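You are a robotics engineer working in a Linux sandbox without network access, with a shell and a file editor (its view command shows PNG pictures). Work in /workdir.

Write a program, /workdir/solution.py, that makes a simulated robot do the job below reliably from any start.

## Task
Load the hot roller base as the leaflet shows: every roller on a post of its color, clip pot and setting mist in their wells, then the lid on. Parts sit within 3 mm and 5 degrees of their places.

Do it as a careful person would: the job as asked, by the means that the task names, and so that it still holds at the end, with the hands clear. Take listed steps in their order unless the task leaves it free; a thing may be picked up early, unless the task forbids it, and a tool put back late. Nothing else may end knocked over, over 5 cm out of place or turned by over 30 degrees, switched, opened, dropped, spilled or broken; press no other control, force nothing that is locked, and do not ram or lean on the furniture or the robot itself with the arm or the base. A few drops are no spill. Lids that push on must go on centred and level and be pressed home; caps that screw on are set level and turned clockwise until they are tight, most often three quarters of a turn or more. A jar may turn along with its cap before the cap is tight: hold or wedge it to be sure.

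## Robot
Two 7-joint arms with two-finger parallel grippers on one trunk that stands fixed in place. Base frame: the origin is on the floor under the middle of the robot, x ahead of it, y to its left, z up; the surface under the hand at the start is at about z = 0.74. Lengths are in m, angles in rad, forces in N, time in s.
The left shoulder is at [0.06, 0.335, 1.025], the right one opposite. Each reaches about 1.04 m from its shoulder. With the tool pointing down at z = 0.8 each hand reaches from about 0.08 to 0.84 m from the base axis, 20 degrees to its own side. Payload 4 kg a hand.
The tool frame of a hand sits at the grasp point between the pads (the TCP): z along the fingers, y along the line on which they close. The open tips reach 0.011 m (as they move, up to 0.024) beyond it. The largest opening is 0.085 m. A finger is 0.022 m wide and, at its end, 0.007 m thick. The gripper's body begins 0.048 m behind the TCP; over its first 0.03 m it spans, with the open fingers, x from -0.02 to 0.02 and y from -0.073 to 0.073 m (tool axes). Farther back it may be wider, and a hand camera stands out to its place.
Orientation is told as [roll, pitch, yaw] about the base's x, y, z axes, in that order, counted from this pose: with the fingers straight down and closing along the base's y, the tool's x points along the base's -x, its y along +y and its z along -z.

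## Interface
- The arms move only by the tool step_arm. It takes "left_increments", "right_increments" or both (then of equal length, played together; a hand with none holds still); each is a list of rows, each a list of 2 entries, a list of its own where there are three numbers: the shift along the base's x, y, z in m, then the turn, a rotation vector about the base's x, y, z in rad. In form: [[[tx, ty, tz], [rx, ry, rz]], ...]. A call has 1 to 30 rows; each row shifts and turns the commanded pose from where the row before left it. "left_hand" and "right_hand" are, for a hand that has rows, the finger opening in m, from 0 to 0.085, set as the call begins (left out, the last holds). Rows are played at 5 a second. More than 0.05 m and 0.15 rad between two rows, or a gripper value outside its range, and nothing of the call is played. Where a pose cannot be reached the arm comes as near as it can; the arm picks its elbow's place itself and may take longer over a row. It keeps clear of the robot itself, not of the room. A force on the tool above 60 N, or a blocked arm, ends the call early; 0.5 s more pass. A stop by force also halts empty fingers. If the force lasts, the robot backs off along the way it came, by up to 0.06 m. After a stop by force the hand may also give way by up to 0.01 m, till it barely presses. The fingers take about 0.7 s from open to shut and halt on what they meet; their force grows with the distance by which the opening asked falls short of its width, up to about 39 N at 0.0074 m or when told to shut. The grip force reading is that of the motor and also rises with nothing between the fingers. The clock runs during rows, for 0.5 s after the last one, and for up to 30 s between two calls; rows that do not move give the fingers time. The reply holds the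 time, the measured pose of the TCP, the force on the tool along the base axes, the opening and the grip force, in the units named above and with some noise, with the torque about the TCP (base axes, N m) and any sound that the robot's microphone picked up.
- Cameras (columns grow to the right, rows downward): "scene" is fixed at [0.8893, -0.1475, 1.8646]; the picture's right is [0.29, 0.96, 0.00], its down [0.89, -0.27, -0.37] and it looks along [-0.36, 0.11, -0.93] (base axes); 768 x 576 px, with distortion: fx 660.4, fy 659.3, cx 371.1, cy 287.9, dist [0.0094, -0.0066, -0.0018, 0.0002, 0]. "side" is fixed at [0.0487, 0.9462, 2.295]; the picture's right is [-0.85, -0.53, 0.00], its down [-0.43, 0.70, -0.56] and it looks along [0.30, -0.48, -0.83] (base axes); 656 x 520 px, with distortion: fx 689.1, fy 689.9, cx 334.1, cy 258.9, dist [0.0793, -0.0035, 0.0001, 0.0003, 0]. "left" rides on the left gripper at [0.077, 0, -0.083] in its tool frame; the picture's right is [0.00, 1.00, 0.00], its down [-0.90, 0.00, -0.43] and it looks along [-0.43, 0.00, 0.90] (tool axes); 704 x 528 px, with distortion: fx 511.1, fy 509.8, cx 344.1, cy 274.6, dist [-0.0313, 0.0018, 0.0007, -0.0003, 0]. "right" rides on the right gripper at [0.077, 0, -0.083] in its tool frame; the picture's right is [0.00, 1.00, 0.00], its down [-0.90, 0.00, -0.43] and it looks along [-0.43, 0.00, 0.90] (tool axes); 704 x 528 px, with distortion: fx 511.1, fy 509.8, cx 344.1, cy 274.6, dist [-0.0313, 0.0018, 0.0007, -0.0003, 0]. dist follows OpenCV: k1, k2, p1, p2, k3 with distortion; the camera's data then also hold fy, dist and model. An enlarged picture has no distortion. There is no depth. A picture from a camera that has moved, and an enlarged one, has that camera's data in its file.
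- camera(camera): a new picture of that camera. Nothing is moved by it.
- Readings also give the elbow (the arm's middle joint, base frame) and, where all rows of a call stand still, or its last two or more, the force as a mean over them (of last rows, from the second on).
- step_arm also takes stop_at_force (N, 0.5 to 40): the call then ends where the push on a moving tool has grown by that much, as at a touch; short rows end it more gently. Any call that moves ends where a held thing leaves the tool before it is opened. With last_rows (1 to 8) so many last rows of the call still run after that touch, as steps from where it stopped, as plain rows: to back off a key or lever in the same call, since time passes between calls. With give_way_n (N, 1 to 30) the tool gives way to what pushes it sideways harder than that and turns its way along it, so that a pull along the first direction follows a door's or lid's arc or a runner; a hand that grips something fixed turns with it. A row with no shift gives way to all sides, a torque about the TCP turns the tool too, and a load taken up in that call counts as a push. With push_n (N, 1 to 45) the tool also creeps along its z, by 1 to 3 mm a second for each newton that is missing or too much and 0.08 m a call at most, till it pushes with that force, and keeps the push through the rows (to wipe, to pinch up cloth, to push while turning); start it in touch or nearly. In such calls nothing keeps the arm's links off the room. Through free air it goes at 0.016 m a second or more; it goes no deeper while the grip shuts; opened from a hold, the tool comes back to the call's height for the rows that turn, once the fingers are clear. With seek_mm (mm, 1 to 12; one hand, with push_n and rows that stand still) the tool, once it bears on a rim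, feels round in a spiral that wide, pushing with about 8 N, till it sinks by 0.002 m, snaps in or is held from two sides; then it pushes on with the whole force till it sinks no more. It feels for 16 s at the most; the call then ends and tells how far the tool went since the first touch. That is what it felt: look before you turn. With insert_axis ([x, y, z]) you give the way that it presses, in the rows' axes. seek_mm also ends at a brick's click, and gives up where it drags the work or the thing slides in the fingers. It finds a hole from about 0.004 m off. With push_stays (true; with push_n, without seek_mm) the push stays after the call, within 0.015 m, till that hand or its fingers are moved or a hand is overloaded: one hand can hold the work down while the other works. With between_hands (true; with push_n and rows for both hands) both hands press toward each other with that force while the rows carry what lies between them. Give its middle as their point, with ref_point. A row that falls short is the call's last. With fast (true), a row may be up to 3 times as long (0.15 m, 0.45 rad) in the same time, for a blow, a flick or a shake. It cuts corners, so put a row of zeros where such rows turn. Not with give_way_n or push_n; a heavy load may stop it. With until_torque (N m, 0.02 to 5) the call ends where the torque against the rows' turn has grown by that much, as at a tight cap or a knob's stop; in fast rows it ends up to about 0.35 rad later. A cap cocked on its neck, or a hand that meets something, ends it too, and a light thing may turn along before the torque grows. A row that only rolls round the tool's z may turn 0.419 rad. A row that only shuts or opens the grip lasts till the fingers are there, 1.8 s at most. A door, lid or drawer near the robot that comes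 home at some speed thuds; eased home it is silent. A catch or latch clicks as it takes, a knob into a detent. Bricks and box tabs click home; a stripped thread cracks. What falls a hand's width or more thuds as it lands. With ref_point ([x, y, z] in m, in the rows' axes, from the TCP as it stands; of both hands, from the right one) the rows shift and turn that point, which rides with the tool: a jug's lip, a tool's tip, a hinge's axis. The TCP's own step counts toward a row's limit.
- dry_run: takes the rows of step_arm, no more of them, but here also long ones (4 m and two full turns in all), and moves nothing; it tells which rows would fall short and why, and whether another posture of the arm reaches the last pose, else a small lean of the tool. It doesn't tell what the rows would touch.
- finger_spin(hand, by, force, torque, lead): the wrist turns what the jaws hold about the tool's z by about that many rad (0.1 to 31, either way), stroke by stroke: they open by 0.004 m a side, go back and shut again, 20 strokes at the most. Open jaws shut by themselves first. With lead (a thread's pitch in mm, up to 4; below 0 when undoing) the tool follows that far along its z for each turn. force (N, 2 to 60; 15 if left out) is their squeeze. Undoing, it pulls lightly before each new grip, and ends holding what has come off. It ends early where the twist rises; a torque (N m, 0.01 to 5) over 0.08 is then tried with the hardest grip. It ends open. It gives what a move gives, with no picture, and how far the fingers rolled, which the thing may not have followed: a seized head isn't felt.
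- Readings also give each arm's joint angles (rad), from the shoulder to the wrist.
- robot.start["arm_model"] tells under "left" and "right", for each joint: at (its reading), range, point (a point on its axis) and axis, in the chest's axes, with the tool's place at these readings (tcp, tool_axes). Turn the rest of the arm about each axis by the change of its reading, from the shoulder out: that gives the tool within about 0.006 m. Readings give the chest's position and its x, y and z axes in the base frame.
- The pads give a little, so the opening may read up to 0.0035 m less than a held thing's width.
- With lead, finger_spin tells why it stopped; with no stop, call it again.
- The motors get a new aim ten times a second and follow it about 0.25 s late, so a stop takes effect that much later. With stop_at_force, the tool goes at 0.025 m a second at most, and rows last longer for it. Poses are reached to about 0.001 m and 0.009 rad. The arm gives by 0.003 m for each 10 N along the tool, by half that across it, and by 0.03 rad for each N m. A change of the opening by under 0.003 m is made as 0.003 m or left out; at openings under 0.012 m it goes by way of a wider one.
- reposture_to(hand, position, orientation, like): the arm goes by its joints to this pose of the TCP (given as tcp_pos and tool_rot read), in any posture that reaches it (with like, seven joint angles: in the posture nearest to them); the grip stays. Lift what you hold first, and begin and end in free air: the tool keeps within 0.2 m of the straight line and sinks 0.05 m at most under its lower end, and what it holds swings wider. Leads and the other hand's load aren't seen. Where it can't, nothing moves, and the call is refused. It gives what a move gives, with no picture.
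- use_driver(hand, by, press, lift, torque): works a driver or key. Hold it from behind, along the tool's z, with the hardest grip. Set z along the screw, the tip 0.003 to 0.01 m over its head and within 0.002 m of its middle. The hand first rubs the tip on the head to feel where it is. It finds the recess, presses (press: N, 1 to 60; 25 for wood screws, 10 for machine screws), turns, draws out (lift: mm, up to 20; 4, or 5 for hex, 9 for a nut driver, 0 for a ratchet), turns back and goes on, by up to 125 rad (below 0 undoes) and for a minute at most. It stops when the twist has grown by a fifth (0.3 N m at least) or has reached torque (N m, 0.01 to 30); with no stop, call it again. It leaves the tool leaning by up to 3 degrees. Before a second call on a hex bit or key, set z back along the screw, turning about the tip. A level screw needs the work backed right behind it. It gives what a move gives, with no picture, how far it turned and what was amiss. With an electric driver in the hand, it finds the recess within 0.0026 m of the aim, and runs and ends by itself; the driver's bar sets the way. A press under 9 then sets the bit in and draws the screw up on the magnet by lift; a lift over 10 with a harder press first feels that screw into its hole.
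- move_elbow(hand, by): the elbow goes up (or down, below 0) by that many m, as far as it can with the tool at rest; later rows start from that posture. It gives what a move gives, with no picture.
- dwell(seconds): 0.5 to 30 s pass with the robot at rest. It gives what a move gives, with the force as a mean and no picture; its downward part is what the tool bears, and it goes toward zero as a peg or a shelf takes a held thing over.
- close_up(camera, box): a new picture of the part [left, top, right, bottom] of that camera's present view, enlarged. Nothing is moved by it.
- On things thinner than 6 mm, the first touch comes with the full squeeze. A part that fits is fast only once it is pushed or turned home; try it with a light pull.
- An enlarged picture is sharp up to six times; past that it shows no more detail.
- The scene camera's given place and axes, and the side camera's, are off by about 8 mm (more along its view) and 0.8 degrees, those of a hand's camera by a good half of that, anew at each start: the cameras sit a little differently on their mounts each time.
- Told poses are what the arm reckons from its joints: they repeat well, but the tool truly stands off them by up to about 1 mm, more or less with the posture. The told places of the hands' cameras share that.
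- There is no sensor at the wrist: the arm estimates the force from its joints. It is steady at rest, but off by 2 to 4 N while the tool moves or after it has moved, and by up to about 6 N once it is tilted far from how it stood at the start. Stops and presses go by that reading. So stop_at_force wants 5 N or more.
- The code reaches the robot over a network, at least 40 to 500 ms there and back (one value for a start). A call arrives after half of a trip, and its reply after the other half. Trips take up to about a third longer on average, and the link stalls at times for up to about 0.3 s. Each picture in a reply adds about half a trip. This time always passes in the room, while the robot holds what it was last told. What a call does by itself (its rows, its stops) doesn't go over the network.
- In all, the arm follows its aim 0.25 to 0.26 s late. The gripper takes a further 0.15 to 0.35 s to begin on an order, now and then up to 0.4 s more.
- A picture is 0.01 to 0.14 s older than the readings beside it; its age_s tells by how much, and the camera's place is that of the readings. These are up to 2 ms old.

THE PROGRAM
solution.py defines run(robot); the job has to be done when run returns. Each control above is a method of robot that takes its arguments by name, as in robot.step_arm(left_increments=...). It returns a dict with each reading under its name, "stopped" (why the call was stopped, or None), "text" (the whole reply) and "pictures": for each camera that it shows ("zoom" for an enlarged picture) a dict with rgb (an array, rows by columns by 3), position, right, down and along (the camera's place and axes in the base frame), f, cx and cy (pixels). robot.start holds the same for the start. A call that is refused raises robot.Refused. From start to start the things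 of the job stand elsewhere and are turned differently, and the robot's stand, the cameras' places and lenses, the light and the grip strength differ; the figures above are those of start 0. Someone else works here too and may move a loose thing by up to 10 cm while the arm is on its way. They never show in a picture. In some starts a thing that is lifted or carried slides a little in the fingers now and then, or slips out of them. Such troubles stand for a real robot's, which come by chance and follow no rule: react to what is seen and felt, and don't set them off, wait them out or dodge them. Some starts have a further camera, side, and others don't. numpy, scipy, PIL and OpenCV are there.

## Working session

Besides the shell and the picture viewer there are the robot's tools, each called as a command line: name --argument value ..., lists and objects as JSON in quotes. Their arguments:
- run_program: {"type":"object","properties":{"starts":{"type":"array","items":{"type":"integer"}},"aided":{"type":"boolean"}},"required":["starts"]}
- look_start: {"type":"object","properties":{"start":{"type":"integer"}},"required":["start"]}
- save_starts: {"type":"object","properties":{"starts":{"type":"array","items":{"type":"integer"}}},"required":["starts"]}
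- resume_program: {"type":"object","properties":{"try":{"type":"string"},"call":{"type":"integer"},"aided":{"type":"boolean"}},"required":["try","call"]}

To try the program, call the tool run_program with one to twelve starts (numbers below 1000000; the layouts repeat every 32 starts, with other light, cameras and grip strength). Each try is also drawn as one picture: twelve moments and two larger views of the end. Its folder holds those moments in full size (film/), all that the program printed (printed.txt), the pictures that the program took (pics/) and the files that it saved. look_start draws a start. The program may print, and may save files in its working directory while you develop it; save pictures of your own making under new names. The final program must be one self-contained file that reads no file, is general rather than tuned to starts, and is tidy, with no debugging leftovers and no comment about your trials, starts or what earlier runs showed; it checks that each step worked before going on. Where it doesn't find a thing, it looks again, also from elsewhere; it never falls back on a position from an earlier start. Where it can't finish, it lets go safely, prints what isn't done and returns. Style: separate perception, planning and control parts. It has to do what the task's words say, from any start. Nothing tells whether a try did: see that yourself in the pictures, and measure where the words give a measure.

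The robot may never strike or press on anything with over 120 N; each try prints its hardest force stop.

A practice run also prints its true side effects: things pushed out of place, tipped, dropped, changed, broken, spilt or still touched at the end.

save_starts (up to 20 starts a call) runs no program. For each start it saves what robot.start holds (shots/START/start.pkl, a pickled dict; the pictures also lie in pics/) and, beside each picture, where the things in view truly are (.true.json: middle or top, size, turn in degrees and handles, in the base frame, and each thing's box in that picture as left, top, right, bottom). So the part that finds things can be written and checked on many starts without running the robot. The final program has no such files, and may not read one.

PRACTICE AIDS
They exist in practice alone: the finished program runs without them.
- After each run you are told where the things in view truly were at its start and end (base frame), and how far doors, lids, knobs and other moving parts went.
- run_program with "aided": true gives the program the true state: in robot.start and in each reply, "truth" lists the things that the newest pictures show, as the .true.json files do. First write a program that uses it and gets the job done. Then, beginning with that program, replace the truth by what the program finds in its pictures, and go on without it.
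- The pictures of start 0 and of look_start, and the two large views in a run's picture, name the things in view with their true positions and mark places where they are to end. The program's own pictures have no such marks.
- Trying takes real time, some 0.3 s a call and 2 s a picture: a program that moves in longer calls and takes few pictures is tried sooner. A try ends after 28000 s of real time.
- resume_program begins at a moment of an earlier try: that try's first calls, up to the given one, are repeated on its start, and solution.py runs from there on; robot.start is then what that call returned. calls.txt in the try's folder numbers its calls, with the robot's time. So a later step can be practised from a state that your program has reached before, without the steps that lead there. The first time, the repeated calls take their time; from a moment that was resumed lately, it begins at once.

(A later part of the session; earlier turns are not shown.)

run_program --starts '[0,2,3,6,7,8,9,10,11,12,14,15]' --aided true

```text
start 0: the program ran to its end; ended at 1222 s after 906 calls; force stops 0; side effects: none; picture: runs/012_start0/film.png
truly, at the start (base frame, m): hot roller base middle [0.518, -0.038, 0.787], turned -32.0 degrees; large hot roller middle [0.587, 0.286, 0.775], turned -90.0 degrees; large hot roller middle [0.527, 0.409, 0.775], turned -153.0 degrees; large hot roller middle [0.566, 0.164, 0.771], turned -171.0 degrees; large hot roller middle [0.587, 0.402, 0.775], turned -90.0 degrees; medium hot roller middle [0.647, 0.344, 0.775], turned -90.0 degrees; medium hot roller middle [0.45, 0.213, 0.771], turned 92.0 degrees; medium hot roller middle [0.455, 0.327, 0.771], turned 1.0 degrees; medium hot roller middle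 [0.587, 0.228, 0.775], turned -90.0 degrees; small hot roller middle [0.57, 0.335, 0.775], turned -34.0 degrees; small hot roller middle [0.647, 0.402, 0.775], turned -90.0 degrees; small hot roller middle [0.435, 0.43, 0.771], turned -164.0 degrees; small hot roller middle [0.683, 0.16, 0.771], turned 33.0 degrees; clip pot middle [0.71, 0.411, 0.768], turned -19.0 degrees; setting mist middle [0.738, 0.208, 0.78], turned 26.0 degrees; roller set lid middle [0.608, -0.381, 0.794], turned -86.0 degrees
truly, at the end (base frame, m): hot roller base middle [0.518, -0.038, 0.787], turned -33.0 degrees; large hot roller middle [0.453, 0.068, 0.817], turned -78.0 degrees; large hot roller middle [0.595, -0.021, 0.817], turned 164.0 degrees; large hot roller middle [0.548, 0.008, 0.817], turned 176.0 degrees; large hot roller middle [0.5, 0.038, 0.817], turned -147.0 degrees; medium hot roller middle [0.518, -0.038, 0.817], turned 172.0 degrees; medium hot roller middle [0.471, -0.008, 0.817], turned -2.0 degrees; medium hot roller middle [0.565, -0.067, 0.817], turned -130.0 degrees; medium hot roller middle [0.524, -0.09, 0.801], turned -100.0 degrees; small hot roller middle [0.57, 0.335, 0.775], turned -34.0 degrees; small hot roller middle [0.647, 0.402, 0.775], turned -90.0 degrees; small hot roller middle [0.435, 0.43, 0.771], turned -164.0 degrees; small hot roller middle [0.683, 0.16, 0.771], turned 33.0 degrees; clip pot middle [0.71, 0.411, 0.768], turned -19.0 degrees; setting mist middle [0.738, 0.208, 0.78], turned 26.0 degrees; roller set lid middle [0.608, -0.381, 0.794], turned -86.0 degrees
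[147 202s] the medium roller: it slipped out of the fingers; trying again
[232 296s] the medium roller: it does not go in; trying again
[326 397s] the medium roller: it does not go in; trying again
[412 489s] the medium roller: it does not go in; trying again
[502 588s] the medium roller: it does not go in; trying again
[596 690s] the medium roller: it does not go in; trying again
[707 847s] the medium roller: none is to be had; trying again
[740 908s] the medium roller: none is to be had; trying again
[773 969s] the medium roller: none is to be had; trying again
[806 1032s] the medium roller: none is to be had; trying again
[839 1092s] the medium roller: none is to be had; trying again
[872 1153s] the medium roller: none is to be had; trying again
[905 1217s] the medium roller: none is to be had; trying again
[905 1217s] Giving up: the medium roller did not work out.
[906 1222s] Not done: 1 x medium roller, 4 x small roller, 1 x clip pot, 1 x setting mist, lid
calls 906 sim 1222 cpu 114

start 2: the program ran to its end; ended at 495 s after 380 calls; force stops 0; side effects: none; picture: runs/012_start2/film.png
truly, at the start (base frame, m): hot roller base middle [0.498, -0.042, 0.787], turned 166.0 degrees; large hot roller middle [0.587, 0.236, 0.775], turned -90.0 degrees; large hot roller middle [0.527, 0.294, 0.775], turned -90.0 degrees; large hot roller middle [0.556, 0.121, 0.771], turned -2.0 degrees; large hot roller middle [0.587, 0.352, 0.775], turned -90.0 degrees; medium hot roller middle [0.662, 0.218, 0.775], turned -62.0 degrees; medium hot roller middle [0.431, 0.169, 0.771], turned 156.0 degrees; medium hot roller middle [0.448, 0.309, 0.771], turned -120.0 degrees; medium hot roller middle [0.574, 0.175, 0.775], turned -177.0 degrees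; small hot roller middle [0.527, 0.236, 0.775], turned -90.0 degrees; small hot roller middle [0.633, 0.156, 0.775], turned 70.0 degrees; small hot roller middle [0.438, 0.244, 0.771], turned -41.0 degrees; small hot roller middle [0.744, 0.174, 0.775], turned -128.0 degrees; clip pot middle [0.731, 0.343, 0.768], turned 21.0 degrees; setting mist middle [0.735, 0.11, 0.776], turned -9.0 degrees; roller set lid middle [0.621, -0.397, 0.794], turned -78.0 degrees
truly, at the end (base frame, m): hot roller base middle [0.498, -0.042, 0.787], turned 166.0 degrees; large hot roller middle [0.484, -0.096, 0.817], turned -116.0 degrees; large hot roller middle [0.539, -0.11, 0.817], turned -92.0 degrees; large hot roller middle [0.431, -0.082, 0.817], turned 9.0 degrees; large hot roller middle [0.593, -0.123, 0.817], turned -133.0 degrees; medium hot roller middle [0.607, -0.07, 0.817], turned -107.0 degrees; medium hot roller middle [0.443, -0.029, 0.817], turned 87.0 degrees; medium hot roller middle [0.552, -0.056, 0.817], turned 140.0 degrees; medium hot roller middle [0.498, -0.042, 0.817], turned 130.0 degrees; small hot roller middle [0.511, 0.011, 0.817], turned -139.0 degrees; small hot roller middle [0.565, -0.003, 0.817], turned 28.0 degrees; small hot roller middle [0.456, 0.025, 0.817], turned -92.0 degrees; small hot roller middle [0.62, -0.016, 0.817], turned -155.0 degrees; clip pot middle [0.379, -0.048, 0.798], turned -25.0 degrees; setting mist middle [0.396, 0.019, 0.81], turned -34.0 degrees; roller set lid middle [0.498, -0.042, 0.828], turned -14.0 degrees
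[380 495s] The base is loaded and the lid is on.
calls 380 sim 495 cpu 25

start 3: the program ran to its end; ended at 539 s after 392 calls; force stops 0; side effects: none; picture: runs/012_start3/film.png
truly, at the start (base frame, m): hot roller base middle [0.585, 0.12, 0.787], turned -90.0 degrees; large hot roller middle [0.445, 0.378, 0.771], turned 172.0 degrees; large hot roller middle [0.584, 0.469, 0.775], turned 93.0 degrees; large hot roller middle [0.682, 0.317, 0.771], turned -163.0 degrees; large hot roller middle [0.587, 0.552, 0.775], turned -90.0 degrees; medium hot roller middle [0.487, 0.323, 0.771], turned -2.0 degrees; medium hot roller middle [0.528, 0.393, 0.775], turned 167.0 degrees; medium hot roller middle [0.447, 0.579, 0.771], turned 147.0 degrees; medium hot roller middle [0.587, 0.378, 0.775], turned -90.0 degrees; small hot roller middle [0.452, 0.475, 0.771], turned -139.0 degrees; small hot roller middle [0.686, 0.424, 0.775], turned 84.0 degrees; small hot roller middle [0.526, 0.567, 0.775], turned 120.0 degrees; small hot roller middle [0.692, 0.368, 0.775], turned 8.0 degrees; clip pot middle [0.673, 0.559, 0.768], turned -172.0 degrees; setting mist middle [0.734, 0.451, 0.78], turned -173.0 degrees; roller set lid middle [0.572, -0.228, 0.794], turned 91.0 degrees
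truly, at the end (base frame, m): hot roller base middle [0.585, 0.12, 0.787], turned -90.0 degrees; large hot roller middle [0.64, 0.12, 0.817], turned 154.0 degrees; large hot roller middle [0.64, 0.175, 0.817], turned 12.0 degrees; large hot roller middle [0.641, 0.064, 0.817], turned -157.0 degrees; large hot roller middle [0.64, 0.231, 0.817], turned -122.0 degrees; medium hot roller middle [0.585, 0.175, 0.817], turned 8.0 degrees; medium hot roller middle [0.585, 0.064, 0.817], turned -157.0 degrees; medium hot roller middle [0.584, 0.232, 0.817], turned 101.0 degrees; medium hot roller middle [0.585, 0.12, 0.817], turned -52.0 degrees; small hot roller middle [0.531, 0.064, 0.817], turned -174.0 degrees; small hot roller middle [0.53, 0.177, 0.817], turned 114.0 degrees; small hot roller middle [0.53, 0.232, 0.817], turned 82.0 degrees; small hot roller middle [0.53, 0.121, 0.817], turned 17.0 degrees; clip pot middle [0.619, 0.006, 0.798], turned -129.0 degrees; setting mist middle [0.549, 0.007, 0.81], turned 93.0 degrees; roller set lid middle [0.584, 0.12, 0.828], turned 90.0 degrees
[308 415s] the clip pot: it slipped out of the fingers; trying again
[363 490s] not seen in place: ['clip pot']
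[392 538s] The base is loaded and the lid is on.
calls 392 sim 538 cpu 22

start 6: the program ran to its end; ended at 524 s after 376 calls; force stops 0; side effects: none; picture: runs/012_start6/film.png
truly, at the start (base frame, m): hot roller base middle [0.689, -0.057, 0.787], turned 76.0 degrees; large hot roller middle [0.687, 0.286, 0.775], turned -90.0 degrees; large hot roller middle [0.52, 0.368, 0.771], turned 66.0 degrees; large hot roller middle [0.739, 0.163, 0.771], turned -79.0 degrees; large hot roller middle [0.546, 0.285, 0.771], turned 118.0 degrees; medium hot roller middle [0.747, 0.344, 0.775], turned -90.0 degrees; medium hot roller middle [0.627, 0.228, 0.775], turned -90.0 degrees; medium hot roller middle [0.522, 0.208, 0.771], turned 39.0 degrees; medium hot roller middle [0.625, 0.383, 0.775], turned -117.0 degrees; small hot roller middle [0.642, 0.329, 0.775], turned 5.0 degrees; small hot roller middle [0.829, 0.162, 0.771], turned 8.0 degrees; small hot roller middle [0.679, 0.373, 0.775], turned -25.0 degrees; small hot roller middle [0.74, 0.256, 0.775], turned -81.0 degrees; clip pot middle [0.75, 0.411, 0.768], turned -54.0 degrees; setting mist middle [0.832, 0.303, 0.78], turned 36.0 degrees; roller set lid middle [0.644, -0.356, 0.794], turned 3.0 degrees
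truly, at the end (base frame, m): hot roller base middle [0.689, -0.057, 0.787], turned 76.0 degrees; large hot roller middle [0.649, 0.011, 0.817], turned -117.0 degrees; large hot roller middle [0.609, -0.153, 0.817], turned -4.0 degrees; large hot roller middle [0.636, -0.044, 0.817], turned -128.0 degrees; large hot roller middle [0.623, -0.098, 0.817], turned 61.0 degrees; medium hot roller middle [0.676, -0.112, 0.817], turned -137.0 degrees; medium hot roller middle [0.703, -0.003, 0.817], turned -96.0 degrees; medium hot roller middle [0.689, -0.058, 0.817], turned 47.0 degrees; medium hot roller middle [0.662, -0.166, 0.817], turned -102.0 degrees; small hot roller middle [0.729, -0.125, 0.817], turned -14.0 degrees; small hot roller middle [0.715, -0.18, 0.817], turned 8.0 degrees; small hot roller middle [0.743, -0.071, 0.817], turned -39.0 degrees; small hot roller middle [0.757, -0.016, 0.817], turned -101.0 degrees; clip pot middle [0.683, 0.062, 0.798], turned -140.0 degrees; setting mist middle [0.751, 0.045, 0.81], turned -30.0 degrees; roller set lid middle [0.689, -0.057, 0.828], turned 76.0 degrees
[376 524s] The base is loaded and the lid is on.
calls 376 sim 524 cpu 23

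start 7: the program ran to its end; ended at 520 s after 390 calls; force stops 0; side effects: none; picture: runs/012_start7/film.png
truly, at the start (base frame, m): hot roller base middle [0.531, -0.024, 0.787], turned -174.0 degrees; large hot roller middle [0.43, 0.361, 0.771], turned -79.0 degrees; large hot roller middle [0.541, 0.358, 0.775], turned -90.0 degrees; large hot roller middle [0.672, 0.159, 0.771], turned 134.0 degrees; large hot roller middle [0.551, 0.431, 0.775], turned -140.0 degrees; medium hot roller middle [0.65, 0.294, 0.775], turned 11.0 degrees; medium hot roller middle [0.564, 0.297, 0.775], turned 164.0 degrees; medium hot roller middle [0.438, 0.275, 0.771], turned -62.0 degrees; medium hot roller middle [0.452, 0.218, 0.771], turned 101.0 degrees; small hot roller middle [0.46, 0.414, 0.771], turned 110.0 degrees; small hot roller middle [0.648, 0.402, 0.775], turned -176.0 degrees; small hot roller middle [0.601, 0.358, 0.775], turned -90.0 degrees; small hot roller middle [0.731, 0.302, 0.775], turned -9.0 degrees; clip pot middle [0.727, 0.379, 0.768], turned -90.0 degrees; setting mist middle [0.565, 0.166, 0.776], turned -84.0 degrees; roller set lid middle [0.55, -0.311, 0.794], turned -33.0 degrees
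truly, at the end (base frame, m): hot roller base middle [0.531, -0.024, 0.787], turned -174.0 degrees; large hot roller middle [0.482, -0.085, 0.817], turned -164.0 degrees; large hot roller middle [0.593, -0.074, 0.817], turned -123.0 degrees; large hot roller middle [0.649, -0.069, 0.817], turned 116.0 degrees; large hot roller middle [0.537, -0.079, 0.817], turned 178.0 degrees; medium hot roller middle [0.644, -0.014, 0.817], turned -37.0 degrees; medium hot roller middle [0.532, -0.025, 0.817], turned 126.0 degrees; medium hot roller middle [0.587, -0.018, 0.817], turned -56.0 degrees; medium hot roller middle [0.475, -0.03, 0.817], turned 11.0 degrees; small hot roller middle [0.471, 0.025, 0.817], turned 28.0 degrees; small hot roller middle [0.582, 0.036, 0.817], turned 138.0 degrees; small hot roller middle [0.526, 0.031, 0.817], turned -131.0 degrees; small hot roller middle [0.638, 0.041, 0.817], turned -44.0 degrees; clip pot middle [0.422, -0.069, 0.798], turned -117.0 degrees; setting mist middle [0.416, 0.0, 0.81], turned -109.0 degrees; roller set lid middle [0.532, -0.022, 0.828], turned 6.0 degrees
[361 475s] not seen in place: ['clip pot']
[390 520s] The base is loaded and the lid is on.
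calls 390 sim 520 cpu 23

start 8: the program ran to its end; ended at 714 s after 416 calls; force stops 0; side effects: none; picture: runs/012_start8/film.png
truly, at the start (base frame, m): hot roller base middle [0.607, 0.179, 0.787], turned 174.0 degrees; large hot roller middle [0.687, 0.436, 0.775], turned -90.0 degrees; large hot roller middle [0.62, 0.501, 0.775], turned 16.0 degrees; large hot roller middle [0.748, 0.362, 0.775], turned 163.0 degrees; large hot roller middle [0.687, 0.552, 0.775], turned -90.0 degrees; medium hot roller middle [0.837, 0.452, 0.775], turned 177.0 degrees; medium hot roller middle [0.627, 0.378, 0.775], turned -90.0 degrees; medium hot roller middle [0.53, 0.353, 0.771], turned -47.0 degrees; medium hot roller middle [0.619, 0.436, 0.775], turned -173.0 degrees; small hot roller middle [0.541, 0.44, 0.771], turned -58.0 degrees; small hot roller middle [0.845, 0.314, 0.771], turned 123.0 degrees; small hot roller middle [0.543, 0.537, 0.771], turned -164.0 degrees; small hot roller middle [0.746, 0.541, 0.775], turned 142.0 degrees; clip pot middle [0.829, 0.524, 0.768], turned 125.0 degrees; setting mist middle [0.777, 0.419, 0.78], turned 55.0 degrees; roller set lid middle [0.693, -0.201, 0.794], turned 114.0 degrees
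truly, at the end (base frame, m): hot roller base middle [0.607, 0.179, 0.787], turned 174.0 degrees; large hot roller middle [0.657, 0.118, 0.817], turned -120.0 degrees; large hot roller middle [0.546, 0.131, 0.817], turned -4.0 degrees; large hot roller middle [0.601, 0.125, 0.817], turned 140.0 degrees; large hot roller middle [0.713, 0.113, 0.817], turned -128.0 degrees; medium hot roller middle [0.551, 0.186, 0.817], turned 112.0 degrees; medium hot roller middle [0.663, 0.173, 0.817], turned -150.0 degrees; medium hot roller middle [0.606, 0.179, 0.817], turned -8.0 degrees; medium hot roller middle [0.719, 0.167, 0.817], turned 72.0 degrees; small hot roller middle [0.669, 0.228, 0.817], turned -84.0 degrees; small hot roller middle [0.557, 0.241, 0.817], turned 113.0 degrees; small hot roller middle [0.724, 0.222, 0.817], turned 158.0 degrees; small hot roller middle [0.613, 0.234, 0.817], turned 77.0 degrees; clip pot middle [0.49, 0.157, 0.798], turned 90.0 degrees; setting mist middle [0.497, 0.227, 0.81], turned 34.0 degrees; roller set lid middle [0.606, 0.179, 0.828], turned 174.0 degrees
[360 611s] not seen in place: ['clip pot']
[387 662s] the lid: it does not sit in its place; trying again
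[416 714s] The base is loaded and the lid is on.
calls 416 sim 714 cpu 24

start 9: the program ran to its end; ended at 593 s after 383 calls; force stops 0; side effects: none; picture: runs/012_start9/film.png
truly, at the start (base frame, m): hot roller base middle [0.63, 0.024, 0.787], turned -91.0 degrees; large hot roller middle [0.478, 0.473, 0.771], turned 73.0 degrees; large hot roller middle [0.565, 0.464, 0.775], turned 122.0 degrees; large hot roller middle [0.643, 0.336, 0.775], turned 61.0 degrees; large hot roller middle [0.637, 0.452, 0.775], turned -90.0 degrees; medium hot roller middle [0.738, 0.289, 0.775], turned 47.0 degrees; medium hot roller middle [0.577, 0.278, 0.775], turned -90.0 degrees; medium hot roller middle [0.509, 0.379, 0.771], turned -14.0 degrees; medium hot roller middle [0.472, 0.278, 0.771], turned 161.0 degrees; small hot roller middle [0.576, 0.352, 0.775], turned 103.0 degrees; small hot roller middle [0.74, 0.471, 0.775], turned 157.0 degrees; small hot roller middle [0.637, 0.394, 0.775], turned -90.0 degrees; small hot roller middle [0.772, 0.208, 0.771], turned 177.0 degrees; clip pot middle [0.778, 0.366, 0.768], turned -41.0 degrees; setting mist middle [0.615, 0.218, 0.776], turned -104.0 degrees; roller set lid middle [0.598, -0.329, 0.794], turned -161.0 degrees
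truly, at the end (base frame, m): hot roller base middle [0.63, 0.024, 0.787], turned -91.0 degrees; large hot roller middle [0.685, 0.023, 0.817], turned 4.0 degrees; large hot roller middle [0.687, 0.135, 0.817], turned 90.0 degrees; large hot roller middle [0.684, -0.033, 0.817], turned 52.0 degrees; large hot roller middle [0.686, 0.079, 0.817], turned 176.0 degrees; medium hot roller middle [0.632, 0.137, 0.817], turned 30.0 degrees; medium hot roller middle [0.63, 0.08, 0.817], turned -42.0 degrees; medium hot roller middle [0.629, -0.032, 0.817], turned -61.0 degrees; medium hot roller middle [0.63, 0.024, 0.817], turned 150.0 degrees; small hot roller middle [0.574, 0.025, 0.817], turned 116.0 degrees; small hot roller middle [0.577, 0.138, 0.817], turned 124.0 degrees; small hot roller middle [0.575, 0.082, 0.817], turned -83.0 degrees; small hot roller middle [0.574, -0.032, 0.817], turned 142.0 degrees; clip pot middle [0.662, -0.089, 0.798], turned -138.0 degrees; setting mist middle [0.592, -0.088, 0.81], turned -126.0 degrees; roller set lid middle [0.629, 0.023, 0.828], turned -91.0 degrees
[383 592s] The base is loaded and the lid is on.
calls 383 sim 592 cpu 23

start 10: the program ran to its end; ended at 516 s after 388 calls; force stops 0; side effects: none; picture: runs/012_start10/film.png
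truly, at the start (base frame, m): hot roller base middle [0.525, 0.015, 0.787], turned 161.0 degrees; large hot roller middle [0.588, 0.293, 0.775], turned -160.0 degrees; large hot roller middle [0.421, 0.272, 0.771], turned -107.0 degrees; large hot roller middle [0.58, 0.205, 0.771], turned 164.0 degrees; large hot roller middle [0.587, 0.452, 0.775], turned -90.0 degrees; medium hot roller middle [0.647, 0.394, 0.775], turned -90.0 degrees; medium hot roller middle [0.563, 0.386, 0.775], turned -91.0 degrees; medium hot roller middle [0.527, 0.452, 0.775], turned -90.0 degrees; medium hot roller middle [0.51, 0.352, 0.775], turned -53.0 degrees; small hot roller middle [0.445, 0.41, 0.771], turned -156.0 degrees; small hot roller middle [0.654, 0.293, 0.775], turned -8.0 degrees; small hot roller middle [0.474, 0.458, 0.771], turned -173.0 degrees; small hot roller middle [0.71, 0.256, 0.775], turned 4.0 degrees; clip pot middle [0.725, 0.375, 0.768], turned 93.0 degrees; setting mist middle [0.643, 0.456, 0.78], turned -123.0 degrees; roller set lid middle [0.6, -0.313, 0.794], turned -81.0 degrees
truly, at the end (base frame, m): hot roller base middle [0.525, 0.015, 0.787], turned 161.0 degrees; large hot roller middle [0.56, -0.055, 0.817], turned 166.0 degrees; large hot roller middle [0.454, -0.018, 0.817], turned 171.0 degrees; large hot roller middle [0.613, -0.074, 0.817], turned 140.0 degrees; large hot roller middle [0.507, -0.038, 0.817], turned -147.0 degrees; medium hot roller middle [0.631, -0.021, 0.817], turned 167.0 degrees; medium hot roller middle [0.578, -0.003, 0.817], turned -173.0 degrees; medium hot roller middle [0.524, 0.015, 0.817], turned -174.0 degrees; medium hot roller middle [0.472, 0.033, 0.817], turned -27.0 degrees; small hot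 roller middle [0.49, 0.086, 0.817], turned 129.0 degrees; small hot roller middle [0.595, 0.05, 0.817], turned -66.0 degrees; small hot roller middle [0.542, 0.067, 0.817], turned 142.0 degrees; small hot roller middle [0.649, 0.031, 0.817], turned -51.0 degrees; clip pot middle [0.406, 0.02, 0.798], turned 48.0 degrees; setting mist middle [0.429, 0.086, 0.81], turned -169.0 degrees; roller set lid middle [0.524, 0.015, 0.828], turned -19.0 degrees
[388 516s] The base is loaded and the lid is on.
calls 388 sim 516 cpu 22

start 11: the program ran to its end; ended at 839 s after 741 calls; force stops 0; side effects: none; picture: runs/012_start11/film.png
truly, at the start (base frame, m): hot roller base middle [0.519, 0.098, 0.787], turned -133.0 degrees; large hot roller middle [0.519, 0.383, 0.775], turned -84.0 degrees; large hot roller middle [0.527, 0.444, 0.775], turned -90.0 degrees; large hot roller middle [0.647, 0.328, 0.775], turned -90.0 degrees; large hot roller middle [0.467, 0.493, 0.771], turned 92.0 degrees; medium hot roller middle [0.657, 0.385, 0.775], turned -105.0 degrees; medium hot roller middle [0.527, 0.328, 0.775], turned -90.0 degrees; medium hot roller middle [0.527, 0.502, 0.775], turned -90.0 degrees; medium hot roller middle [0.581, 0.363, 0.775], turned -9.0 degrees; small hot roller middle [0.446, 0.423, 0.771], turned -175.0 degrees; small hot roller middle [0.644, 0.479, 0.775], turned -93.0 degrees; small hot roller middle [0.443, 0.314, 0.771], turned 171.0 degrees; small hot roller middle [0.741, 0.499, 0.775], turned -123.0 degrees; clip pot middle [0.732, 0.43, 0.768], turned -96.0 degrees; setting mist middle [0.739, 0.342, 0.78], turned -33.0 degrees; roller set lid middle [0.535, -0.274, 0.794], turned -72.0 degrees
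truly, at the end (base frame, m): hot roller base middle [0.52, 0.098, 0.787], turned -134.0 degrees; large hot roller middle [0.56, 0.06, 0.817], turned -33.0 degrees; large hot roller middle [0.599, 0.1, 0.817], turned -123.0 degrees; large hot roller middle [0.522, 0.02, 0.817], turned -109.0 degrees; large hot roller middle [0.638, 0.141, 0.817], turned 53.0 degrees; medium hot roller middle [0.641, 0.384, 0.775], turned -99.0 degrees; medium hot roller middle [0.527, 0.328, 0.775], turned -90.0 degrees; medium hot roller middle [0.598, 0.178, 0.817], turned -126.0 degrees; medium hot roller middle [0.581, 0.363, 0.775], turned -9.0 degrees; small hot roller middle [0.446, 0.423, 0.771], turned -175.0 degrees; small hot roller middle [0.644, 0.479, 0.775], turned -93.0 degrees; small hot roller middle [0.443, 0.314, 0.771], turned 171.0 degrees; small hot roller middle [0.741, 0.499, 0.775], turned -123.0 degrees; clip pot middle [0.732, 0.43, 0.768], turned -96.0 degrees; setting mist middle [0.739, 0.342, 0.78], turned -33.0 degrees; roller set lid middle [0.535, -0.274, 0.794], turned -72.0 degrees
[158 235s] the medium roller: it did not stay in its place; trying again
[250 325s] the medium roller: it does not go in; trying again
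[346 424s] the medium roller: it does not go in; trying again
[443 524s] the medium roller: it does not go in; trying again
[539 624s] the medium roller: it does not go in; trying again
[637 724s] the medium roller: it does not go in; trying again
[733 824s] the medium roller: it does not go in; trying again
[739 835s] Giving up: the medium roller did not work out.
[741 839s] Not done: 4 x medium roller, 4 x small roller, 1 x clip pot, 1 x setting mist, lid
calls 741 sim 839 cpu 39

start 12: the program ran to its end; ended at 499 s after 374 calls; force stops 0; side effects: none; picture: runs/012_start12/film.png
truly, at the start (base frame, m): hot roller base middle [0.565, 0.025, 0.787], turned 179.0 degrees; large hot roller middle [0.637, 0.336, 0.775], turned -90.0 degrees; large hot roller middle [0.634, 0.457, 0.775], turned 129.0 degrees; large hot roller middle [0.699, 0.265, 0.775], turned 9.0 degrees; large hot roller middle [0.489, 0.439, 0.771], turned -25.0 degrees; medium hot roller middle [0.65, 0.21, 0.771], turned -179.0 degrees; medium hot roller middle [0.49, 0.299, 0.771], turned -60.0 degrees; medium hot roller middle [0.577, 0.452, 0.775], turned -90.0 degrees; medium hot roller middle [0.637, 0.278, 0.775], turned -90.0 degrees; small hot roller middle [0.507, 0.358, 0.771], turned -65.0 degrees; small hot roller middle [0.706, 0.38, 0.775], turned -76.0 degrees; small hot roller middle [0.588, 0.333, 0.775], turned -44.0 degrees; small hot roller middle [0.713, 0.21, 0.771], turned 11.0 degrees; clip pot middle [0.763, 0.415, 0.768], turned -90.0 degrees; setting mist middle [0.757, 0.272, 0.78], turned -115.0 degrees; roller set lid middle [0.632, -0.284, 0.794], turned -90.0 degrees
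truly, at the end (base frame, m): hot roller base middle [0.565, 0.025, 0.787], turned 179.0 degrees; large hot roller middle [0.508, -0.029, 0.817], turned -174.0 degrees; large hot roller middle [0.676, -0.032, 0.817], turned 85.0 degrees; large hot roller middle [0.564, -0.03, 0.817], turned 10.0 degrees; large hot roller middle [0.62, -0.031, 0.817], turned -72.0 degrees; medium hot roller middle [0.677, 0.022, 0.817], turned 117.0 degrees; medium hot roller middle [0.509, 0.026, 0.817], turned -105.0 degrees; medium hot roller middle [0.565, 0.025, 0.817], turned -155.0 degrees; medium hot roller middle [0.621, 0.024, 0.817], turned -134.0 degrees; small hot roller middle [0.51, 0.082, 0.817], turned -79.0 degrees; small hot roller middle [0.678, 0.078, 0.817], turned -122.0 degrees; small hot roller middle [0.566, 0.081, 0.817], turned -86.0 degrees; small hot roller middle [0.622, 0.079, 0.817], turned 12.0 degrees; clip pot middle [0.451, -0.006, 0.798], turned -129.0 degrees; setting mist middle [0.453, 0.064, 0.81], turned -146.0 degrees; roller set lid middle [0.565, 0.025, 0.828], turned 179.0 degrees
[346 452s] not seen in place: ['clip pot']
[374 499s] The base is loaded and the lid is on.
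calls 374 sim 499 cpu 22

start 14: the program ran to its end; ended at 536 s after 386 calls; force stops 0; side effects: none; picture: runs/012_start14/film.png
truly, at the start (base frame, m): hot roller base middle [0.606, 0.002, 0.787], turned 23.0 degrees; large hot roller middle [0.687, 0.286, 0.775], turned -90.0 degrees; large hot roller middle [0.534, 0.432, 0.771], turned -51.0 degrees; large hot roller middle [0.818, 0.231, 0.775], turned -34.0 degrees; large hot roller middle [0.687, 0.402, 0.775], turned -90.0 degrees; medium hot roller middle [0.747, 0.344, 0.775], turned -90.0 degrees; medium hot roller middle [0.629, 0.25, 0.775], turned -152.0 degrees; medium hot roller middle [0.629, 0.411, 0.775], turned -1.0 degrees; medium hot roller middle [0.525, 0.231, 0.771], turned -4.0 degrees; small hot roller middle [0.576, 0.226, 0.771], turned 54.0 degrees; small hot roller middle [0.695, 0.341, 0.775], turned 136.0 degrees; small hot roller middle [0.523, 0.292, 0.771], turned 180.0 degrees; small hot roller middle [0.697, 0.229, 0.775], turned -77.0 degrees; clip pot middle [0.823, 0.407, 0.768], turned -150.0 degrees; setting mist middle [0.793, 0.305, 0.78], turned 2.0 degrees; roller set lid middle [0.72, -0.36, 0.794], turned -152.0 degrees
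truly, at the end (base frame, m): hot roller base middle [0.606, 0.002, 0.787], turned 23.0 degrees; large hot roller middle [0.482, 0.008, 0.817], turned -49.0 degrees; large hot roller middle [0.637, 0.074, 0.817], turned -88.0 degrees; large hot roller middle [0.534, 0.03, 0.817], turned -59.0 degrees; large hot roller middle [0.585, 0.052, 0.817], turned -104.0 degrees; medium hot roller middle [0.504, -0.042, 0.817], turned -121.0 degrees; medium hot roller middle [0.607, 0.001, 0.817], turned -170.0 degrees; medium hot roller middle [0.659, 0.023, 0.817], turned -57.0 degrees; medium hot roller middle [0.555, -0.021, 0.817], turned -33.0 degrees; small hot roller middle [0.577, -0.07, 0.817], turned 28.0 degrees; small hot roller middle [0.628, -0.049, 0.817], turned 101.0 degrees; small hot roller middle [0.525, -0.093, 0.817], turned 143.0 degrees; small hot roller middle [0.68, -0.027, 0.817], turned -98.0 degrees; clip pot middle [0.697, 0.076, 0.798], turned -143.0 degrees; setting mist middle [0.724, 0.013, 0.81], turned 14.0 degrees; roller set lid middle [0.606, 0.002, 0.828], turned -157.0 degrees
[386 536s] The base is loaded and the lid is on.
calls 386 sim 536 cpu 23

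start 15: the program ran to its end; ended at 602 s after 388 calls; force stops 0; side effects: none; picture: runs/012_start15/film.png
truly, at the start (base frame, m): hot roller base middle [0.557, -0.141, 0.787], turned 6.0 degrees; large hot roller middle [0.558, 0.282, 0.775], turned 82.0 degrees; large hot roller middle [0.452, 0.231, 0.771], turned 45.0 degrees; large hot roller middle [0.616, 0.115, 0.771], turned 87.0 degrees; large hot roller middle [0.47, 0.31, 0.771], turned -94.0 degrees; medium hot roller middle [0.647, 0.294, 0.775], turned -90.0 degrees; medium hot roller middle [0.514, 0.186, 0.775], turned -60.0 degrees; medium hot roller middle [0.52, 0.37, 0.775], turned -51.0 degrees; medium hot roller middle [0.587, 0.178, 0.775], turned -90.0 degrees; small hot roller middle [0.458, 0.377, 0.771], turned -152.0 degrees; small hot roller middle [0.731, 0.193, 0.775], turned 46.0 degrees; small hot roller middle [0.582, 0.337, 0.775], turned -58.0 degrees; small hot roller middle [0.706, 0.105, 0.771], turned 121.0 degrees; clip pot middle [0.713, 0.315, 0.768], turned -90.0 degrees; setting mist middle [0.639, 0.24, 0.78], turned -157.0 degrees; roller set lid middle [0.539, -0.438, 0.794], turned -151.0 degrees
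truly, at the end (base frame, m): hot roller base middle [0.557, -0.141, 0.787], turned 6.0 degrees; large hot roller middle [0.44, -0.099, 0.817], turned 10.0 degrees; large hot roller middle [0.496, -0.093, 0.817], turned 0.0 degrees; large hot roller middle [0.606, -0.081, 0.817], turned 69.0 degrees; large hot roller middle [0.552, -0.087, 0.817], turned -146.0 degrees; medium hot roller middle [0.501, -0.147, 0.817], turned -74.0 degrees; medium hot roller middle [0.557, -0.142, 0.817], turned -87.0 degrees; medium hot roller middle [0.446, -0.153, 0.817], turned -102.0 degrees; medium hot roller middle [0.613, -0.136, 0.817], turned -129.0 degrees; small hot roller middle [0.451, -0.207, 0.817], turned 112.0 degrees; small hot roller middle [0.618, -0.191, 0.817], turned 9.0 degrees; small hot roller middle [0.507, -0.202, 0.817], turned -108.0 degrees; small hot roller middle [0.562, -0.196, 0.817], turned 90.0 degrees; clip pot middle [0.666, -0.097, 0.798], turned -94.0 degrees; setting mist middle [0.673, -0.166, 0.81], turned -162.0 degrees; roller set lid middle [0.556, -0.141, 0.828], turned -174.0 degrees
[388 602s] The base is loaded and the lid is on.
calls 388 sim 602 cpu 22
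```

```bash
cd /workdir; ls; ls dev runs; wc -l src/*; cat build.sh
```

```text
build.sh
dev
pics
runs
shots
solution.py
src
start0
dev:
ba.py
cam0.py
cols.py
devtail.py
ed.py
fitbase.py
h1.py
h2.py
h3.py
h4.py
h5.py
h6.py
io_.py
lg.sh
lib.py
m0.npy
m1.png
m2.png
m3.png
meas.py
mini.py
mont.py
p1.py
panel.py
prof.py
rect.py
rect2.py
show.py
t.png
t1.py
t2.png
t2.py
t3.py
t4.py
t5.py
t6.py
t7.py
t8.py
tile.py
z.py

runs:
002_start1
003_start0
004_start0
005_start0
006_start11
006_start13
006_start14
006_start3
006_start6
006_start8
007_start0
007_start13
007_start14
007_start8
008_start0
009_start0
010_start1
010_start13
010_start14
010_start2
010_start4
010_start8
011_start1
011_start13
011_start4
011_start5
012_start0
012_start10
012_start11
012_start12
012_start14
012_start15
012_start2
012_start3
012_start6
012_start7
012_start8
012_start9
  251 src/a_model.py
  613 src/b_perception.py
  258 src/c_planning.py
  151 src/d_control.py
  427 src/e_job.py
 1700 total
#!/bin/bash
cd /workdir
if [ "$1" = dev ]; then cat src/[a-e]_*.py dev/devtail.py > solution.py; else cat src/[a-e]_*.py > solution.py; fi
python3 -c "import ast,sys; ast.parse(open('solution.py').read()); print(len(open('solution.py').readlines()),'lines')"
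python3 -m pyflakes solution.py 2>/dev/null
```

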